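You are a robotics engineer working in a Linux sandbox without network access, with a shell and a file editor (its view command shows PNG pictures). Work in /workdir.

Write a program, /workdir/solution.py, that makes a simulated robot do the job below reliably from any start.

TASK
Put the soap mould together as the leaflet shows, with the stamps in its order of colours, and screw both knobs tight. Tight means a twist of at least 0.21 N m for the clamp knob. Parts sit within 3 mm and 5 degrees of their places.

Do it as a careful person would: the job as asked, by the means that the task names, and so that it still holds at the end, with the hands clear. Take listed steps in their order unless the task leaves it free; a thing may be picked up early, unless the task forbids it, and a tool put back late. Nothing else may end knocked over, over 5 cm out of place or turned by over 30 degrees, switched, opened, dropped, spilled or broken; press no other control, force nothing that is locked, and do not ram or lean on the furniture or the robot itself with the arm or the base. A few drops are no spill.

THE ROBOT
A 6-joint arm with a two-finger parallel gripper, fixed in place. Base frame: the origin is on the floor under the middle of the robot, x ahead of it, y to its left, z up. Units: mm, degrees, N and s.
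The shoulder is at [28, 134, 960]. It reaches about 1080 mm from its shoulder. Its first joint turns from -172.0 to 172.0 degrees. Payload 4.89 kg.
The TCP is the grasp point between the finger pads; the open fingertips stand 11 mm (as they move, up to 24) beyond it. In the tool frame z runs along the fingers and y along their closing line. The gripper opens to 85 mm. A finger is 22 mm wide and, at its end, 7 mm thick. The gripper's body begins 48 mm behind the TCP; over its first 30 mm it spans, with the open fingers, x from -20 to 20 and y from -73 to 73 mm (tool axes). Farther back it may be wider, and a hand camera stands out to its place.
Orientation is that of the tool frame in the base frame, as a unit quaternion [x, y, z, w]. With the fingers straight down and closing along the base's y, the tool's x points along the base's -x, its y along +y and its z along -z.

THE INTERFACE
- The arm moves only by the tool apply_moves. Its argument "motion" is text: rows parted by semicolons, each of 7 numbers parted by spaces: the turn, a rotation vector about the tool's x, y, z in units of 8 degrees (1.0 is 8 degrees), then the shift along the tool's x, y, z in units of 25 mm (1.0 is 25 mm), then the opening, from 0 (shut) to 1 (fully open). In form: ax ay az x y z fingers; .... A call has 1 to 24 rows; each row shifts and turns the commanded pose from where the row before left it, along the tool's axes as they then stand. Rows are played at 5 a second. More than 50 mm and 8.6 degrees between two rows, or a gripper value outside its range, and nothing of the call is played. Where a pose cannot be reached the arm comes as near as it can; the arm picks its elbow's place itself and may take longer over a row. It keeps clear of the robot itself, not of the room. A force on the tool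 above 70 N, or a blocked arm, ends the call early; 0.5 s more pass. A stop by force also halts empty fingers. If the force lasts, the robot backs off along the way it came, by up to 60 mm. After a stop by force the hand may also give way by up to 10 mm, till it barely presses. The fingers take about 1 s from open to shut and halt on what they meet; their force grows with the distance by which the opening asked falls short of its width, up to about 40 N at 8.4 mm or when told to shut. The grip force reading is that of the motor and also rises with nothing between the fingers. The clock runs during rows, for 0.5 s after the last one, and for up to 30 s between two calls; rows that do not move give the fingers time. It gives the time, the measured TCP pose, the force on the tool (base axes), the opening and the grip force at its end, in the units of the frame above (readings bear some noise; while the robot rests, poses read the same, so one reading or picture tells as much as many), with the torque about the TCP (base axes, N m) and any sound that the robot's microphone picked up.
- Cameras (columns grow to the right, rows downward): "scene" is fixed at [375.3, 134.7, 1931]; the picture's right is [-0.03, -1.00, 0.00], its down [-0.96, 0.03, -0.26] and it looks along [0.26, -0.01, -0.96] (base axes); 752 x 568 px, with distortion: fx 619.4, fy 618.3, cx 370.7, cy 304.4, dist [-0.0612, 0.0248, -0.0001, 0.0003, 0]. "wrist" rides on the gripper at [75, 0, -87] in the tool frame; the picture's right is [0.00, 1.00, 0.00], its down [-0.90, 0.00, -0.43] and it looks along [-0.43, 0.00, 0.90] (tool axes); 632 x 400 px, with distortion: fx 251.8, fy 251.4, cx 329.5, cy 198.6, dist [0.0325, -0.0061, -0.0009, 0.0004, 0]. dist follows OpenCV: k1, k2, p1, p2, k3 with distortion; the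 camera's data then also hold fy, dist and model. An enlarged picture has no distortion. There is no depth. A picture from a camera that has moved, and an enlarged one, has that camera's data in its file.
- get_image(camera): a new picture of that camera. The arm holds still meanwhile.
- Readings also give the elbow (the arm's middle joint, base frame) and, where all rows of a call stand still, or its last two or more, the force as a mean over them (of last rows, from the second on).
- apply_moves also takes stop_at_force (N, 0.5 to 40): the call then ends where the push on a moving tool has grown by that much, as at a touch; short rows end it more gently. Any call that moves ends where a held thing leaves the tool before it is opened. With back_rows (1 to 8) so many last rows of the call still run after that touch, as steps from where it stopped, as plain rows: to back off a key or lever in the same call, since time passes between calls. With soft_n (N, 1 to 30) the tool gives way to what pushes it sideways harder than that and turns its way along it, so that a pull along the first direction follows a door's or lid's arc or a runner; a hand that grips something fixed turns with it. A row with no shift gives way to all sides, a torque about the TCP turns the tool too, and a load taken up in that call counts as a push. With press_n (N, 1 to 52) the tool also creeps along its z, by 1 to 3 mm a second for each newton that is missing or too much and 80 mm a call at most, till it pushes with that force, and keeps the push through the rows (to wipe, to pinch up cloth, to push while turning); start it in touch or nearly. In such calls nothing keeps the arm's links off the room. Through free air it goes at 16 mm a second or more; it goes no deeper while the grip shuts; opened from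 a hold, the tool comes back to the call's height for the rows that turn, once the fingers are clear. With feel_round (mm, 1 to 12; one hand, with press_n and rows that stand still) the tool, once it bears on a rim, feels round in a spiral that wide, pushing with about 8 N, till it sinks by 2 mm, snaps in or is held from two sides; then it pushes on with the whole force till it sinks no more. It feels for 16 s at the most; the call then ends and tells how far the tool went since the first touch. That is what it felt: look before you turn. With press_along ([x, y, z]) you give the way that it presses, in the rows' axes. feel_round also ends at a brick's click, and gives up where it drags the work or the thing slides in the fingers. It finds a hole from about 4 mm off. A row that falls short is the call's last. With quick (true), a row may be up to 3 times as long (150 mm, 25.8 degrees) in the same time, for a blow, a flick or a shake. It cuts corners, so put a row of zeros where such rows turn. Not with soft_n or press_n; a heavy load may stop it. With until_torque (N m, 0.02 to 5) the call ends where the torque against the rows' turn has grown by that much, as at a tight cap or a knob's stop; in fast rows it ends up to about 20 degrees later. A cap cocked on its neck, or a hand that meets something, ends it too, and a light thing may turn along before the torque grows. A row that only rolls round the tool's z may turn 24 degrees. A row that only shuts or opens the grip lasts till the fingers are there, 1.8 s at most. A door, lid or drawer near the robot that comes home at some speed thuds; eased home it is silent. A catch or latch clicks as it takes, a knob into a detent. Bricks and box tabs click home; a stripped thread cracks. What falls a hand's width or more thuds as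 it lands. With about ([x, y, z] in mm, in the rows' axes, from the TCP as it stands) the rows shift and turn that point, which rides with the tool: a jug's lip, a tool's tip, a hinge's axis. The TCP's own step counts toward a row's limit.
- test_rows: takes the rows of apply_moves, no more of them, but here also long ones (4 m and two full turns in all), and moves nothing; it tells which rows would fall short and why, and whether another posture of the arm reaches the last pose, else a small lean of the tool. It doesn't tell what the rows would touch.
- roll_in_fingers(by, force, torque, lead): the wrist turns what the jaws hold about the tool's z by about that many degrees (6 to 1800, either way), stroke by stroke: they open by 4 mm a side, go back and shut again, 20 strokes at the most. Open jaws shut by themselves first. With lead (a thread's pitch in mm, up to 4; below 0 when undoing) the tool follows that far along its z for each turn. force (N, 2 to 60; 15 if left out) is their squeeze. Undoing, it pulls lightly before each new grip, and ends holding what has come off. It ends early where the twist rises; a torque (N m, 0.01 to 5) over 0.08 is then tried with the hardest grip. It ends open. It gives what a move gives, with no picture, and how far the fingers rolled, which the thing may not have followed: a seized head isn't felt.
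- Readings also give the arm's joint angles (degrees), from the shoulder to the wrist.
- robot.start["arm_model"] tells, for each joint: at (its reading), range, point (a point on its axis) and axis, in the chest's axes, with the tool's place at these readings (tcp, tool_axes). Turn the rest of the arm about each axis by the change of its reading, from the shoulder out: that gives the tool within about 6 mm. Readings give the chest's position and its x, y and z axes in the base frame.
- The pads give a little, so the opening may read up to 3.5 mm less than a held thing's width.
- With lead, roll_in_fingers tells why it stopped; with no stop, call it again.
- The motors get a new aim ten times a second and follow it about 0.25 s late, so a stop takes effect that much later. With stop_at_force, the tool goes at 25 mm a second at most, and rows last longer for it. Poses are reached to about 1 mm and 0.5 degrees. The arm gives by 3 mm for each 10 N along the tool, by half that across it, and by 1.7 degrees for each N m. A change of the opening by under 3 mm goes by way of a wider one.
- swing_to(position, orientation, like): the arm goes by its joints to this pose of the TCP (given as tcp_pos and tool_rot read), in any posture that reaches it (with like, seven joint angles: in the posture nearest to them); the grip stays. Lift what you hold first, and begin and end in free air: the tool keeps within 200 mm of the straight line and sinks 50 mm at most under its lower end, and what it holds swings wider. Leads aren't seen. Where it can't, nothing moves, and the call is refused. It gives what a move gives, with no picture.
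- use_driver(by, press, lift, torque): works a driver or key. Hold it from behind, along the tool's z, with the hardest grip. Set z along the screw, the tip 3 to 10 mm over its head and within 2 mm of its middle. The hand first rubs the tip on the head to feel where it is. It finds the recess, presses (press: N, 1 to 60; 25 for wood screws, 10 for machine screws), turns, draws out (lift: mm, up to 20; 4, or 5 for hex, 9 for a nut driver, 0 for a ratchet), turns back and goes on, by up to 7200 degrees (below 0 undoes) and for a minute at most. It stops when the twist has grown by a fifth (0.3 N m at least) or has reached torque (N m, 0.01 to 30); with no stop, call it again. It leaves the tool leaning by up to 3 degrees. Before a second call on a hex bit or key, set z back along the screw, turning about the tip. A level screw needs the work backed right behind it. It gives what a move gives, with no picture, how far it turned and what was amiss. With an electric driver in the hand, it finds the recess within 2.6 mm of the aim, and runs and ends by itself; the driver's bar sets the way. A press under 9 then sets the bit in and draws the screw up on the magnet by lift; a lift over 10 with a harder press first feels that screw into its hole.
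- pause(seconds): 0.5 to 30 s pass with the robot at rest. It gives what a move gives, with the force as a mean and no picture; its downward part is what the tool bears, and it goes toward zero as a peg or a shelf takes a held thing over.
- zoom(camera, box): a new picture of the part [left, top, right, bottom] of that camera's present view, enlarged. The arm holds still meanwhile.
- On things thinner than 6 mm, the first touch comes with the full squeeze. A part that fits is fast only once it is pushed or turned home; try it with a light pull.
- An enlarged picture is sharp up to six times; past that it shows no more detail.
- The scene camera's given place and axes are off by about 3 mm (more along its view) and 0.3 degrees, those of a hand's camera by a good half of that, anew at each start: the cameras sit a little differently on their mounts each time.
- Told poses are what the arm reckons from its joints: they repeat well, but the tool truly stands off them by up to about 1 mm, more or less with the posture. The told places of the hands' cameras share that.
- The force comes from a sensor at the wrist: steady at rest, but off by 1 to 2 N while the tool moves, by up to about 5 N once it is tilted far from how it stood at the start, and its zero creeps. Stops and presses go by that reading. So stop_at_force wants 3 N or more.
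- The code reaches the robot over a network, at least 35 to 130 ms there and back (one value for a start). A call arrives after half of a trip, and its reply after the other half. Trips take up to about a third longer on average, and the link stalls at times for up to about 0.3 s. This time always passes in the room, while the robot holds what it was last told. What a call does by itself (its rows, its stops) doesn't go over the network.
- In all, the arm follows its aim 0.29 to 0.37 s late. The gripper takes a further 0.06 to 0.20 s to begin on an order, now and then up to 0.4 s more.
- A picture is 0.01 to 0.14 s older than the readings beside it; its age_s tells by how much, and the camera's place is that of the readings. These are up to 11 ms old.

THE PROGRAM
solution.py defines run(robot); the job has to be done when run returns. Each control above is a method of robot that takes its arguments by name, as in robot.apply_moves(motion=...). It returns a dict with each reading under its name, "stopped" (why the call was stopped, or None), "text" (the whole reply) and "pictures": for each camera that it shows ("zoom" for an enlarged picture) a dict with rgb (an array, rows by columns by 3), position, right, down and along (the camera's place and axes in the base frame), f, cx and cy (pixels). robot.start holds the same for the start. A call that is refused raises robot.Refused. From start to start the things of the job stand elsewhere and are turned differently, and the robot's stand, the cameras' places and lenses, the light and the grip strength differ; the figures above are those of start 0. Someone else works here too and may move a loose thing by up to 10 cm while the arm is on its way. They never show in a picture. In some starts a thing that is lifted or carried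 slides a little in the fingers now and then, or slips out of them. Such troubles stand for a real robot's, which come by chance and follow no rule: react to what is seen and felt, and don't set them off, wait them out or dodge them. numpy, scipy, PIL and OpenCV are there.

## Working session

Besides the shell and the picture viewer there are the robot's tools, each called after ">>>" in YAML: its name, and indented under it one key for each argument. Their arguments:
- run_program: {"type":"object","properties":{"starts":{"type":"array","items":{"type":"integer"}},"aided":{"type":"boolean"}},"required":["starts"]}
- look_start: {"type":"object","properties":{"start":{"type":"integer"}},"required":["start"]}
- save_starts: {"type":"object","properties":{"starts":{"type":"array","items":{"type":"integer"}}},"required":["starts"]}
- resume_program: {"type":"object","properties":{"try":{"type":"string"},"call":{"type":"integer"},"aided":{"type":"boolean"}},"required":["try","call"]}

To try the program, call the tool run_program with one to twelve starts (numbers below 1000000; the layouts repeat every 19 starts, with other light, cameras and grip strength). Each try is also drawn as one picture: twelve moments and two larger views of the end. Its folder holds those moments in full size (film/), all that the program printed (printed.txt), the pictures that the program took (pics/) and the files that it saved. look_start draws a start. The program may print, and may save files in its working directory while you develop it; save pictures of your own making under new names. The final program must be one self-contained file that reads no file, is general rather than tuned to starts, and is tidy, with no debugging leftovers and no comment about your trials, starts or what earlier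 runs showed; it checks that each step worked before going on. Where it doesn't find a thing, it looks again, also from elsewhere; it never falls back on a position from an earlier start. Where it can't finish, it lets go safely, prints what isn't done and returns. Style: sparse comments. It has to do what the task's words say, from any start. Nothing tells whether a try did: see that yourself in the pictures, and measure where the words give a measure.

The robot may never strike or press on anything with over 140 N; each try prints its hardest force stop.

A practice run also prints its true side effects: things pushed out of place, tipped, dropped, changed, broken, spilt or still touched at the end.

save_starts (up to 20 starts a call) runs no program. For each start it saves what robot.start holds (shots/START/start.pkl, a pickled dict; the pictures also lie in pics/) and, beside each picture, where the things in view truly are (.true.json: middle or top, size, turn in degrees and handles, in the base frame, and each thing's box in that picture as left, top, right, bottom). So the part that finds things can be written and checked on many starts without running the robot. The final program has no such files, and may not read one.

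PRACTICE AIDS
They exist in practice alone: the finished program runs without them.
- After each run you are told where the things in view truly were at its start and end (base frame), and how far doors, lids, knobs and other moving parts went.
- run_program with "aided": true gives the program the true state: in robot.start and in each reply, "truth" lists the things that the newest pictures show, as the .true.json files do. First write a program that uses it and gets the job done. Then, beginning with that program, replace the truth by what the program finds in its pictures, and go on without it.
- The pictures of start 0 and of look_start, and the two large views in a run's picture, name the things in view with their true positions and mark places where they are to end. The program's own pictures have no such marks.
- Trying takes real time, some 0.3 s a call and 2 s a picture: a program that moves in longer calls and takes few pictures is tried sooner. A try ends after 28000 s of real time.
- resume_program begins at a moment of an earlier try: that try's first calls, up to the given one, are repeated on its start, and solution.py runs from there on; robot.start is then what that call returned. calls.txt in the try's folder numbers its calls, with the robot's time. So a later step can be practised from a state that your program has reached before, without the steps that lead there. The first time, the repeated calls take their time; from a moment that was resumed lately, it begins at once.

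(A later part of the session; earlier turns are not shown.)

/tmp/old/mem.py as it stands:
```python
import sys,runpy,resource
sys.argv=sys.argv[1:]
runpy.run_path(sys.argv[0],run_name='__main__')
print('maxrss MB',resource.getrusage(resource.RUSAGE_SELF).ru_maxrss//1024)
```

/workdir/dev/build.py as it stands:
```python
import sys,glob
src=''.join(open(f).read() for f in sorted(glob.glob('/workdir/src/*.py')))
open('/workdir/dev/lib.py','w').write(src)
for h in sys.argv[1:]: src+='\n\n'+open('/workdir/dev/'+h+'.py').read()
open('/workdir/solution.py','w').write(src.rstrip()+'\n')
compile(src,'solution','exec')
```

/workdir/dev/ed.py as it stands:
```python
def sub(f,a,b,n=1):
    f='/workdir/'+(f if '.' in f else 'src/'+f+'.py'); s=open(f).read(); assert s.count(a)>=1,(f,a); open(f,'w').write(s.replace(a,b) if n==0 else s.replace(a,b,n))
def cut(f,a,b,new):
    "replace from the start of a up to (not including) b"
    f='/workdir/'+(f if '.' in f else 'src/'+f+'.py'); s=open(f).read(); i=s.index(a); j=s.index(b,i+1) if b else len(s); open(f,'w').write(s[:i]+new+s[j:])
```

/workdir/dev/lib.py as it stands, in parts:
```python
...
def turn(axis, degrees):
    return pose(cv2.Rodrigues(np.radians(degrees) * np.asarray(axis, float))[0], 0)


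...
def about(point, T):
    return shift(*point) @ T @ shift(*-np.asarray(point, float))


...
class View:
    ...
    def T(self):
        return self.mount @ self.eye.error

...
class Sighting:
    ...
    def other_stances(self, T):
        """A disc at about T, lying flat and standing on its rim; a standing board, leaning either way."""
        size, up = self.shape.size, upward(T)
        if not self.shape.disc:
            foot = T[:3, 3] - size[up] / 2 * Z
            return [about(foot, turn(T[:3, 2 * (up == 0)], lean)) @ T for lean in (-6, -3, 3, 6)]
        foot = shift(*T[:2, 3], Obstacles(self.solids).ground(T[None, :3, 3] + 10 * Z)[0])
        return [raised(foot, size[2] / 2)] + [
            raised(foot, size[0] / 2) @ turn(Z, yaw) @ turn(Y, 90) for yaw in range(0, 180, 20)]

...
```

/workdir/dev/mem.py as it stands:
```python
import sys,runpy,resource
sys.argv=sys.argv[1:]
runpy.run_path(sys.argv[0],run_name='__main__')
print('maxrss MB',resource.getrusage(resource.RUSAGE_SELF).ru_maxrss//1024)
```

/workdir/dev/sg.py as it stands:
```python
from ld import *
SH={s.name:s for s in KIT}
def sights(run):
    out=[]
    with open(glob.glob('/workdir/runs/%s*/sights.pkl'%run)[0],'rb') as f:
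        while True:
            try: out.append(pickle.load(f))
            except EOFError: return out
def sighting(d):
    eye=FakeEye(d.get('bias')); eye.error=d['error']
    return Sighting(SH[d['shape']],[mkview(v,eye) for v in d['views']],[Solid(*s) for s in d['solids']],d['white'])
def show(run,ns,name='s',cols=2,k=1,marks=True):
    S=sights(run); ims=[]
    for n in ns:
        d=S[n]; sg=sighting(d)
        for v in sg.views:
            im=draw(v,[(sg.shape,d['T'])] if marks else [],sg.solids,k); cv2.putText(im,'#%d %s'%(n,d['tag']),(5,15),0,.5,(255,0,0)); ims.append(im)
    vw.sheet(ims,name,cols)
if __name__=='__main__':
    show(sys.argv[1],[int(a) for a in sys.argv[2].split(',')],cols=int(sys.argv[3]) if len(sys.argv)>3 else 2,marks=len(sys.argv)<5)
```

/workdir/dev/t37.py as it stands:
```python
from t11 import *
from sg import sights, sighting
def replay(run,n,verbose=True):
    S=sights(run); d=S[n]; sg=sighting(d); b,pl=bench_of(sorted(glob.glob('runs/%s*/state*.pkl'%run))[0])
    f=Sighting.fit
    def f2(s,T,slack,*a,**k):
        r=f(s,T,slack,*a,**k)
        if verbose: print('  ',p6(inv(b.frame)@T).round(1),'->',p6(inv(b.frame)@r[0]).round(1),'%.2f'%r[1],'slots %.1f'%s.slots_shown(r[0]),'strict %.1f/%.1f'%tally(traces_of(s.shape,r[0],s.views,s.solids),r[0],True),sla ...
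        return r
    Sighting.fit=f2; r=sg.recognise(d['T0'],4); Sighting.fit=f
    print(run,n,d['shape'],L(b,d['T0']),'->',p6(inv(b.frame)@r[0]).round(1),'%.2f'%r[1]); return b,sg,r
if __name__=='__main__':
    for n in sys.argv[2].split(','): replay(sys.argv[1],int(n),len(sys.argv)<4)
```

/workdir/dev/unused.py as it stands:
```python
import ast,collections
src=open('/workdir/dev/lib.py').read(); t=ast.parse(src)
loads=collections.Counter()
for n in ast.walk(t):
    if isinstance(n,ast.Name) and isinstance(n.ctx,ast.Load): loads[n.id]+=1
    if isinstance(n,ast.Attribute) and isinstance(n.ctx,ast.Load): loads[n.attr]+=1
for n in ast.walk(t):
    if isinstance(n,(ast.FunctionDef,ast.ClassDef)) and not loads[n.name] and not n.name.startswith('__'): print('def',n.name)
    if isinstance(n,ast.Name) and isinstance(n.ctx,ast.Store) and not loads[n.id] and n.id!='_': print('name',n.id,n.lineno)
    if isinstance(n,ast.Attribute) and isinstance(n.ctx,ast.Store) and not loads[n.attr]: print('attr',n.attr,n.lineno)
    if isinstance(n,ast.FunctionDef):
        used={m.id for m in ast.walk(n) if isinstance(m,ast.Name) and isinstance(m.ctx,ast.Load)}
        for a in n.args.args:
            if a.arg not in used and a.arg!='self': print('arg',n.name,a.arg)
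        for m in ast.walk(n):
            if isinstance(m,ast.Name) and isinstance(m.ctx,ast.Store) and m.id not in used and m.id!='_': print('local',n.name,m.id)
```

View /workdir/v/s.png

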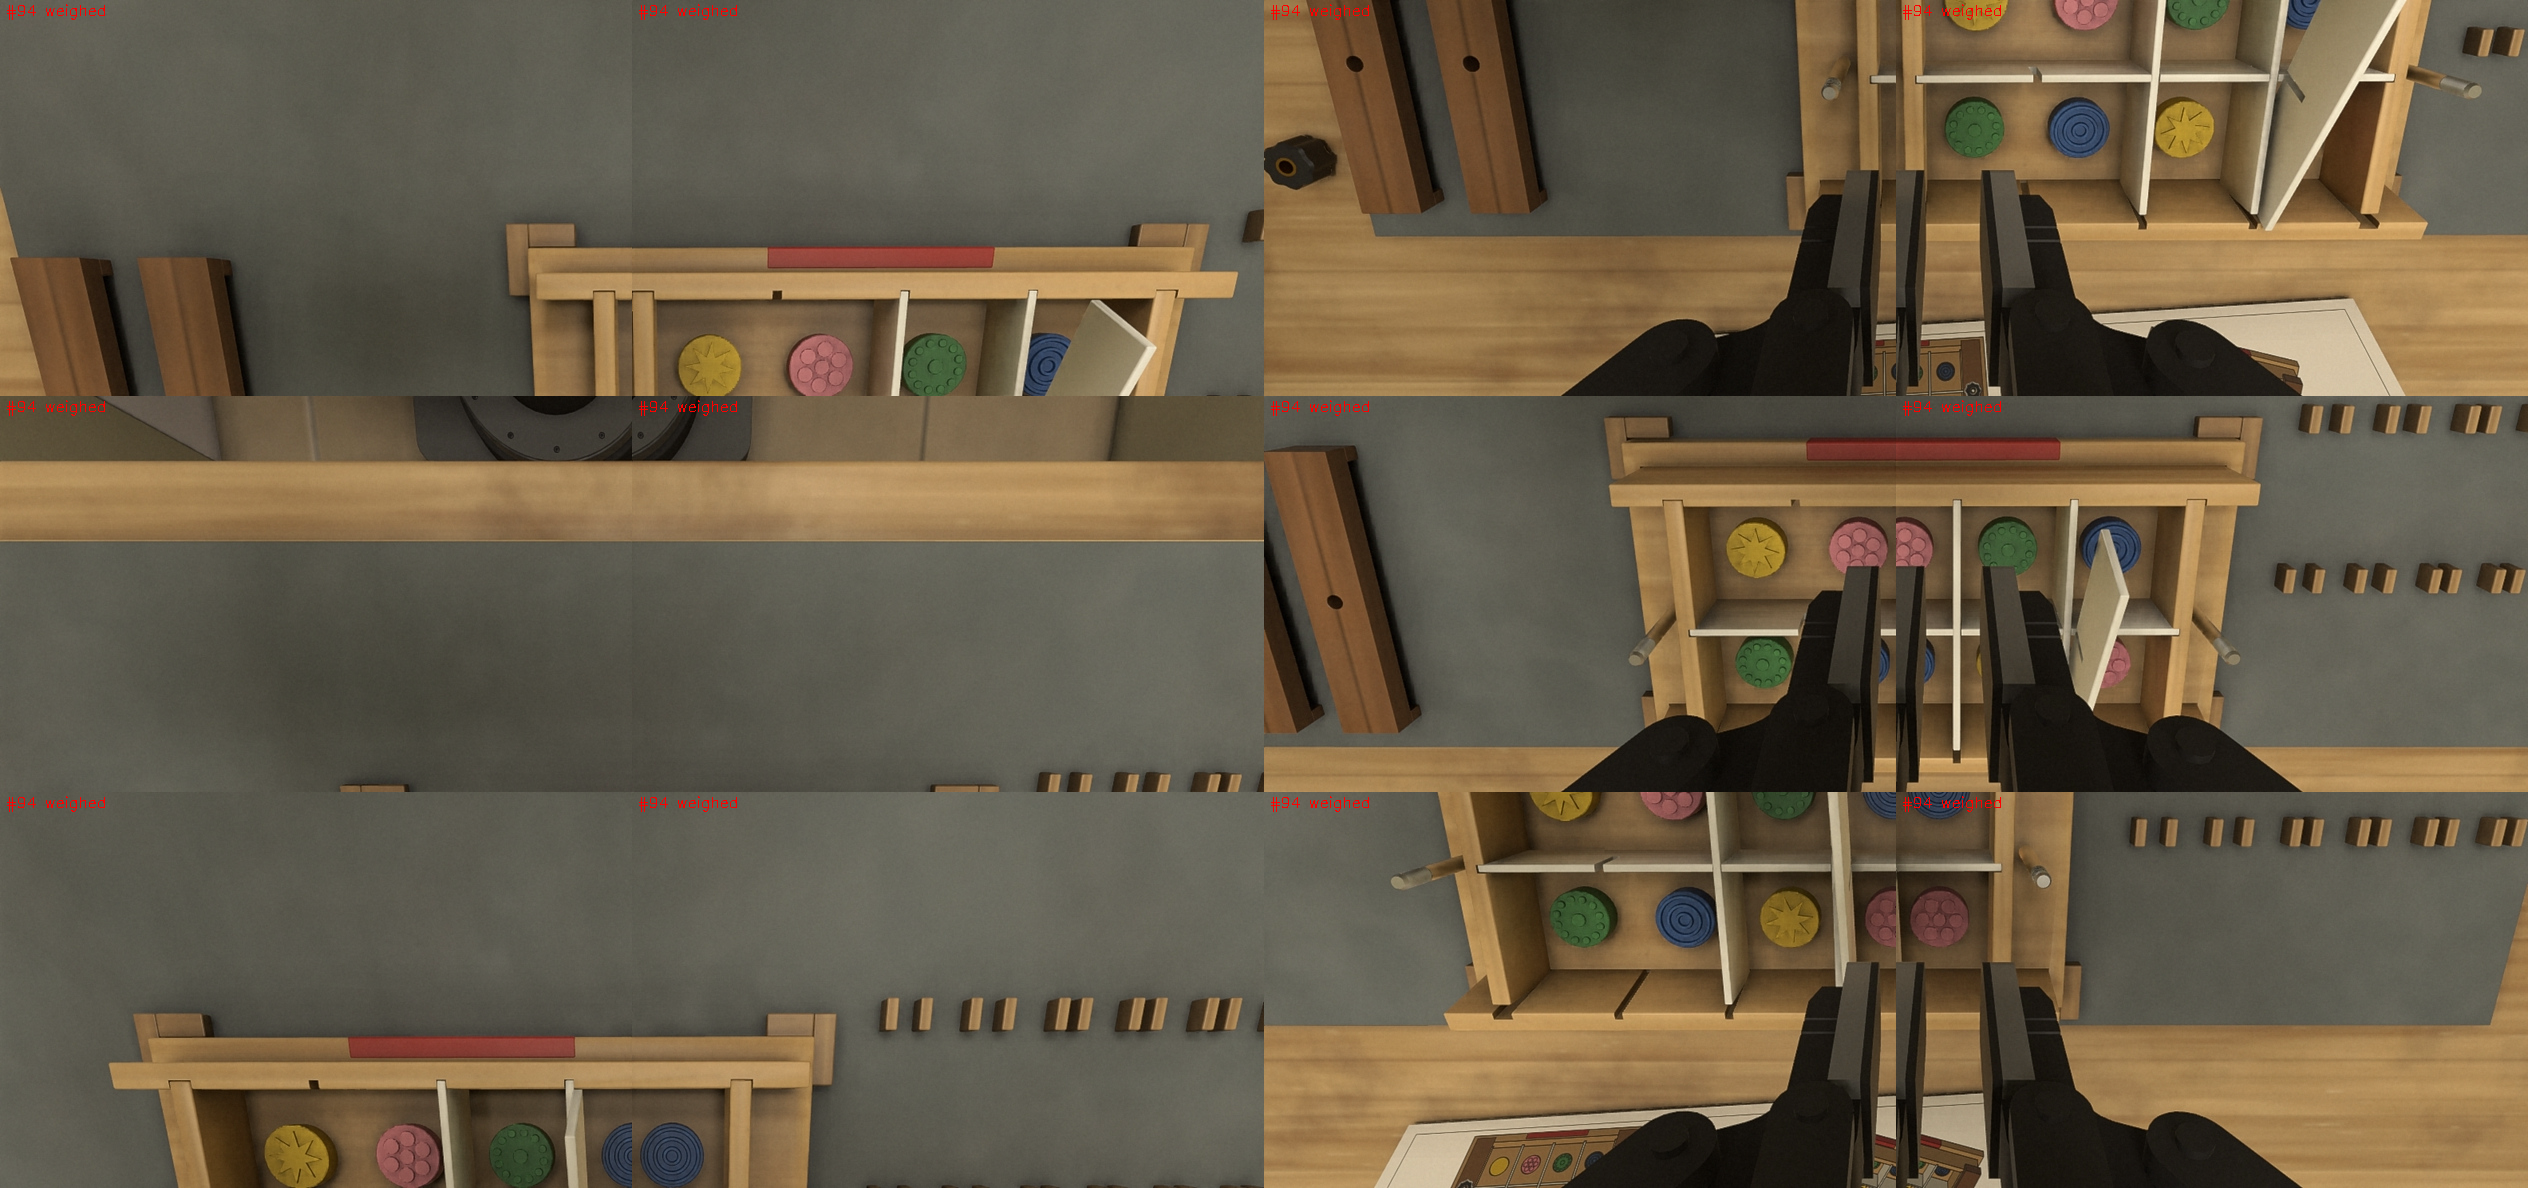

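```bash
cd /workdir; ./py dev/t37.py 040_start234 127,131,135,141 q; sed -n 1,40p dev/t4.py; grep -n -B3 -A25 "inspect#127" runs/040_start234/log.txt | cut -c1-170
```

```text
040_start234 127 clamp bar [  47.  -43.   42. -180.    0.  174.] -> [ 46.6 -42.6  42.4  -0.2   0.  174.6] 0.92
040_start234 131 clamp bar [ 160. -310.   67.   50.   90.   95.] -> [ 152.8 -303.5   65.7  -92.1   83.7  -45.2] 0.66
040_start234 135 clamp bar [ 160. -311.  -18.   -0.   -0.  -90.] -> [ 161.  -310.4  -16.6 -179.9    0.1  -89.5] 0.98
040_start234 141 clamp bar [ -13. -427.   -8.   -0.    0.  178.] -> [ -13.1 -427.4   -8.3    0.1    0.   178.4] 0.92
from ld import *
import lib
W=pickle.load(open('dev/leaf.pkl','rb'))
lib.DEBUG='-v' in sys.argv
for s in [int(a) for a in sys.argv[1:] if a!='-v']:
    o,d=surv(s); F=o['F']; t=time.time()
    b=Bench(None); b.set_mould(o['M']); b.set_leaflet(W[s][0])
    take_stock(d["survey"],b,(-290,330),(-665,665),W[s][1],(MAT,TABLE))
    errs=[]
    for tr in o['truth']:
        p=min(b.parts,key=lambda p:np.linalg.norm(p.T[:3,3]-tr['centre'])); e=p.T[:3,3]-tr['centre']
        tilt=angle(p.T[:3,2],Z); errs.append((e,tilt,tr,p))
    m=np.median([e[0] for e in errs],axis=0)
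    print(s,round(time.time()-t),'s missing',[(sh.name,b.missing(sh)) for sh in KIT if b.missing(sh)],'bias',m,[(tr['name'],(e-m).round(1).tolist(),round(tilt),tr['tilt']) for e,tilt,tr,p in errs if np.abs(e-m).max()>2 or min(abs(tilt-tr['tilt']),abs(180-tilt-tr['tilt']))>3 or (tilt>100 and p.shape not in (SIDE,END))],flush=True)
    pickle.dump([(p.shape.name,p.T) for p in b.parts],open('dev/stock%d.pkl'%s,'wb'))
214- 755 1033.8   stock#124 clamp bar [ 22.6  22.6 113.2 179.4   2.3  -0.7] 0.04
215- 755 1033.8   stock#125 clamp bar [-89.1 -39.4  55.7 -81.3   0.1  90.1] 0.15
216- 755 1033.8   stock#126 clamp bar [ 22.9 -40.2  42.6   0.4  -0.1  -5.5] 0.73
217: 761 1054.9   inspect#127 clamp bar [ 46.6 -42.6  42.4 179.8   0.  174.6] [-0.   0.1  0.1] 0.80
218- 761 1054.9   plan stage c15.7 play 14 tool [ 53.2 -43.3  67.8 179.8 -37.  174.7] -> [ 142.1 -327.9   72.4 -180.    53.  -135. ]
219- 764 1066.9   pick#128 [ 0.2 -0.2 -0.1  0.   0.1  0. ] 0.80
220- 772 1079.1   shut clamp bar [ 0.   0.1 -0.  -0.2  0.1  0.1] F [-0.6 -1.2 -1. ] M [0.17, 0.0, -0.08]
221- 775 1080.8   hold#129 [ 0.  -0.1 -0.   0.   0.   0.2] 0.80 w 36.0 
222- 779 1088.3   hold#130 [-0.   0.   0.1 -0.  -0.1 -0. ] 0.86 w 36.0 
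223- 784 1094.7      apply_moves {'stopped': "stopped in row 8: the force on the tool changed by as much as was asked; the commanded pose now lies on the row's line, as f
224- 791 1105.2   inspect#131 clamp bar [ 161.3 -311.    66.9  -97.6   89.9  -52.9] [-0.  -1.2  0.4] 0.79
225- 791 1105.2   plan stage c9.3 play 14 tool [ 177.6 -294.8   78.8 -179.8  -37.  -135.4] -> [ 160.  -298.1    5.7  180.    53.    90. ]
226- 793 1111.8   pick#132 [ 0.5  1.4 -0.7 -0.1 -0.3 -0.3] 0.88
227- 801 1123.2   shut clamp bar [ 0.3  0.3 -0.   0.1  0.3  0.1] F [-0.8 -1.3 -0.5] M [0.11, -0.08, 0.0]
228- 803 1124.9   hold#133 [-0.  -0.3  0.3 -0.4 -0.1 -0.2] 0.91 w 36.0 
229- 806 1132.9   hold#134 [ 1.5 -0.1  0.4 -0.2  1.  -0. ] 0.85 w 36.0 
230- 817 1152.1   inspect#135 clamp bar [ 160.3 -309.8  -20.4   -0.1    2.4  -89.2] [-0.9  0.1 -2.2] 0.81
231- 817 1152.1   plan final c0.5 play 14 tool [ 160.3 -310.8    3.  -179.9   -2.4   90.8] -> [  0.  138.9  65.8 180.   -0.  180. ]
232- 820 1156.3   pick#136 [ 0.   0.3  0.3  0.  -0.4 -0. ] 0.73
233- 829 1167.3   hold#137 [ 0.1  0.9  2.5  0.1 -2.  -0.2] 0.85 w 36.0 SLID
234- 832 1172.5   hold#138 [ 0.1 -0.7  2.6 -0.1 -1.8  0. ] 0.88 w 36.0 SLID
235- 837 1179.4      apply_moves {'stopped': "stopped in row 4: the force on the tool changed by as much as was asked; the commanded pose now lies on the row's line, as f
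236- 839 1185.3      apply_moves {'stopped': "stopped in row 10: the force on the tool changed by as much as was asked; the commanded pose now lies on the row's line, as 
237- 839 1187.9   push False [-0.7  0.2  1.8] F [-5.  -1.   7.4] w 36.0
238- 843 1191.3   hold#139 [-1.7 -0.   1.9  0.1  0.1  0.1] 0.83 w 36.0 SLID
239- 848 1201.3   push True [ 0.4  0.5 -0.3] F [-0.4 -0.8  5.1] w 36.0
240- 852 1204.5   advance#140 [-1.5  0.1  1.   0.  -0.3  0. ] 0.92
241- 852 1204.5 PLACE 17 clamp bar
242- 858 1210.5   inspect#141 clamp bar [ -13.1 -427.4   -8.3    0.1    0.   178.4] [ 0.1  0.  -0.1] 0.92
```

```bash
cd /workdir && ./py dev/t37.py 040_start234 131 | cut -c1-190; ./py dev/sg.py 040_start234 131 2
```

```text
   [ 160.1 -310.4   66.8   50.3   89.8   94.9] -> [ 160.4 -310.1   66.9  -98.9   89.9  -54.1] 0.70 slots 17.1 strict 51.3/108.8 (4, 4, 3, 3, 3, 3)
   [ 160.1 -310.4   66.8   50.3   89.8   94.9] -> [ 154.4 -315.9   67.2 -115.9   89.8  -71.3] 0.66 slots 12.8 strict 67.9/109.6 (4, 4, 3, 3, 3, 3)
   [ 153.3 -303.5   66.3  -88.9   84.1  -44.3] -> [ 153.5 -303.6   65.9  -90.4   84.1  -45.3] 0.65 slots 12.0 strict 42.6/93.0 (4, 4, 3, 3, 3, 3)
   [ 153.3 -303.5   66.3  -88.9   84.1  -44.3] -> [ 152.9 -303.6   65.6  -91.6   83.8  -45.1] 0.74 slots 15.6 strict 43.9/93.1 (4, 4, 3, 3, 3, 3)
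   [ 156.7 -307.    66.7  -87.7   87.1  -43.1] -> [ 156.9 -307.    66.6  -92.8   87.1  -47. ] 0.72 slots 11.9 strict 47.4/108.3 (4, 4, 3, 3, 3, 3)
   [ 156.7 -307.    66.7  -87.7   87.1  -43.1] -> [ 156.9 -306.9   66.8  -93.2   87.   -47.5] 0.72 slots 14.0 strict 46.1/107.3 (4, 4, 3, 3, 3, 3)
   [ 163.5 -313.9   66.7   87.9   86.9  132.5] -> [ 163.6 -313.6   66.8   90.3   87.1  134.6] 0.65 slots 16.1 strict 49.1/109.2 (4, 4, 3, 3, 3, 3)
   [ 163.5 -313.9   66.7   87.9   86.9  132.5] -> [ 163.2 -313.    67.2   92.3   87.5  136.5] 0.67 slots 13.9 strict 51.1/109.3 (4, 4, 3, 3, 3, 3)
   [ 166.9 -317.3   66.3   88.9   83.9  133.5] -> [ 167.1 -317.4   66.3   90.4   83.7  135.7] 0.69 slots 14.5 strict 47.5/108.9 (4, 4, 3, 3, 3, 3)
   [ 166.9 -317.3   66.3   88.9   83.9  133.5] -> [ 167.1 -317.4   66.3   90.7   83.7  136.2] 0.71 slots 14.9 strict 48.9/108.7 (4, 4, 3, 3, 3, 3)
   [ 152.9 -303.6   65.6  -91.6   83.8  -45.1] -> [ 152.8 -303.5   65.7  -92.1   83.7  -45.2] 0.72 slots 13.8 strict 43.5/93.0 (2, 2, 2, 2, 2, 8)
   [ 158.1 -298.2   65.6   88.4   83.8  -45.1] -> [ 158.  -298.2   66.    88.4   83.7  -45. ] 0.59 slots 8.2 strict 34.9/87.9 (2, 2, 2, 2, 2, 8)
   [ 152.9 -303.6   65.6   88.4   83.8  -45.1] -> [ 153.2 -303.4   65.7   89.4   83.7  -44.1] 0.71 slots 12.4 strict 40.6/88.3 (2, 2, 2, 2, 2, 8)
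   [ 155.5 -300.9   65.6   88.4   83.8  -45.1] -> [ 155.  -301.8   65.6   86.2   83.8  -49.1] 0.60 slots 9.9 strict 37.3/87.8 (2, 2, 2, 2, 2, 8)
   [ 153.1 -303.8   63.1  -91.6   83.8  -45.1] -> [ 152.9 -303.9   63.7  -88.2   83.6  -42.7] 0.55 slots 12.7 strict 40.1/93.0 (2, 2, 2, 2, 2, 8)
   [ 157.3 -297.4   76.    88.4   83.8  -45.1] -> [ 157.  -297.7   76.5   89.6   83.8  -44.2] 0.59 slots 11.4 strict 36.9/86.9 (2, 2, 2, 2, 2, 8)
   [ 152.8 -303.6   66.6   88.4   83.8  -45.1] -> [ 153.1 -303.5   66.9   86.1   83.6  -46.7] 0.64 slots 13.7 strict 40.2/87.8 (2, 2, 2, 2, 2, 8)
   [ 155.4 -300.8   66.6   88.4   83.8  -45.1] -> [ 155.3 -301.8   66.2   85.6   83.7  -49.8] 0.62 slots 12.4 strict 39.2/87.8 (2, 2, 2, 2, 2, 8)
040_start234 131 clamp bar [ 160. -310.   67.   50.   90.   95.] -> [ 152.8 -303.5   65.7  -92.1   83.7  -45.2] 0.66
```

View /workdir/v/s.png

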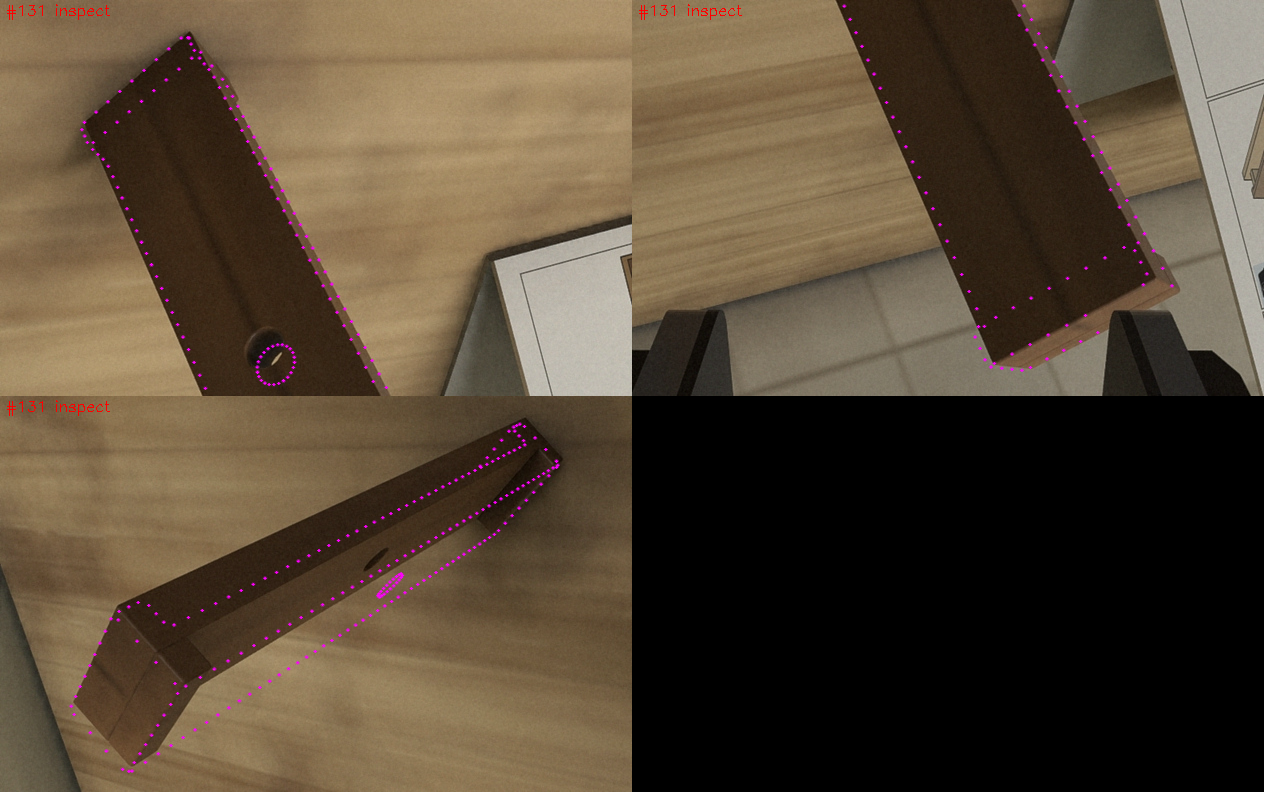

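```bash
cd /workdir && cat > dev/e1.py <<'EOF'
from ed import *
sub('f_find','''a standing board, leaning either way."""''','''a board, leaning or turned over."""''')
sub('f_find','''            return [about(foot, turn(T[:3, 2 * (up == 0)], lean)) @ T for lean in (-6, -3, 3, 6)]''',
'''            leans = [about(foot, turn(T[:3, 2 * (up == 0)], lean)) @ T for lean in (-6, -3, 3, 6)]
            return leans + [T @ flip for flip in self.shape.flips[1:]]''')
EOF
./py dev/e1.py; python dev/build.py log; ./py dev/t37.py 040_start234 127,131,135,141 q; awk 'length>120' src/*.py; python dev/unused.py; (timeout 560 ./py dev/t4.py 19 20 21 22 23 > v/x1.txt 2>&1 &  timeout 560 ./py dev/t4.py 24 25 26 27 28 > v/x2.txt 2>&1; wait); cat v/x1.txt v/x2.txt
```

```text
040_start234 127 clamp bar [  47.  -43.   42. -180.    0.  174.] -> [ 46.6 -42.6  42.4  -0.2   0.  174.6] 0.92
040_start234 131 clamp bar [ 160. -310.   67.   50.   90.   95.] -> [ 159.8 -310.6   65.8   44.8   89.9  -90.5] 0.87
040_start234 135 clamp bar [ 160. -311.  -18.   -0.   -0.  -90.] -> [ 161.  -310.4  -16.6 -179.9    0.1  -89.5] 0.98
040_start234 141 clamp bar [ -13. -427.   -8.   -0.    0.  178.] -> [ -13.1 -427.4   -8.3    0.1    0.   178.4] 0.92
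def run
19 113 s missing [] bias [-2.38  2.95 -0.53] []
20 100 s missing [] bias [ 0.06  0.13 -0.71] []
21 96 s missing [] bias [-1.61  0.47 -0.72] []
22 118 s missing [] bias [-1.05  0.46 -0.87] []
23 100 s missing [] bias [-0.27 -1.13  0.18] []
24 92 s missing [] bias [0.74 0.11 0.67] []
25 98 s missing [] bias [ 0.67  0.66 -1.85] []
26 100 s missing [] bias [ 2.5  -0.53 -0.38] []
27 103 s missing [] bias [-1.35 -1.43  0.73] [('star stamp', [-0.2, 0.7, 1.3], 3, 0)]
28 106 s missing [] bias [0.49 1.84 1.42] []
```

```bash
cd /workdir; ./py dev/mem.py dev/t4.py 29 2>&1 | tail -2; python dev/build.py log; tail -5 solution.py; cat dev/build.py
```

```text
29 79 s missing [] bias [ 0.32 -0.83 -0.81] []
maxrss MB 261
RESUME = ONLY = None
_run = run
def run(robot):
    try: _run(_Robot(robot))
    except Exception: traceback.print_exc(limit=-4); _log(traceback.format_exc())
import sys,glob
src=''.join(open(f).read() for f in sorted(glob.glob('/workdir/src/*.py')))
open('/workdir/dev/lib.py','w').write(src)
for h in sys.argv[1:]: src+='\n\n'+open('/workdir/dev/'+h+'.py').read()
open('/workdir/solution.py','w').write(src.rstrip()+'\n')
compile(src,'solution','exec')
```

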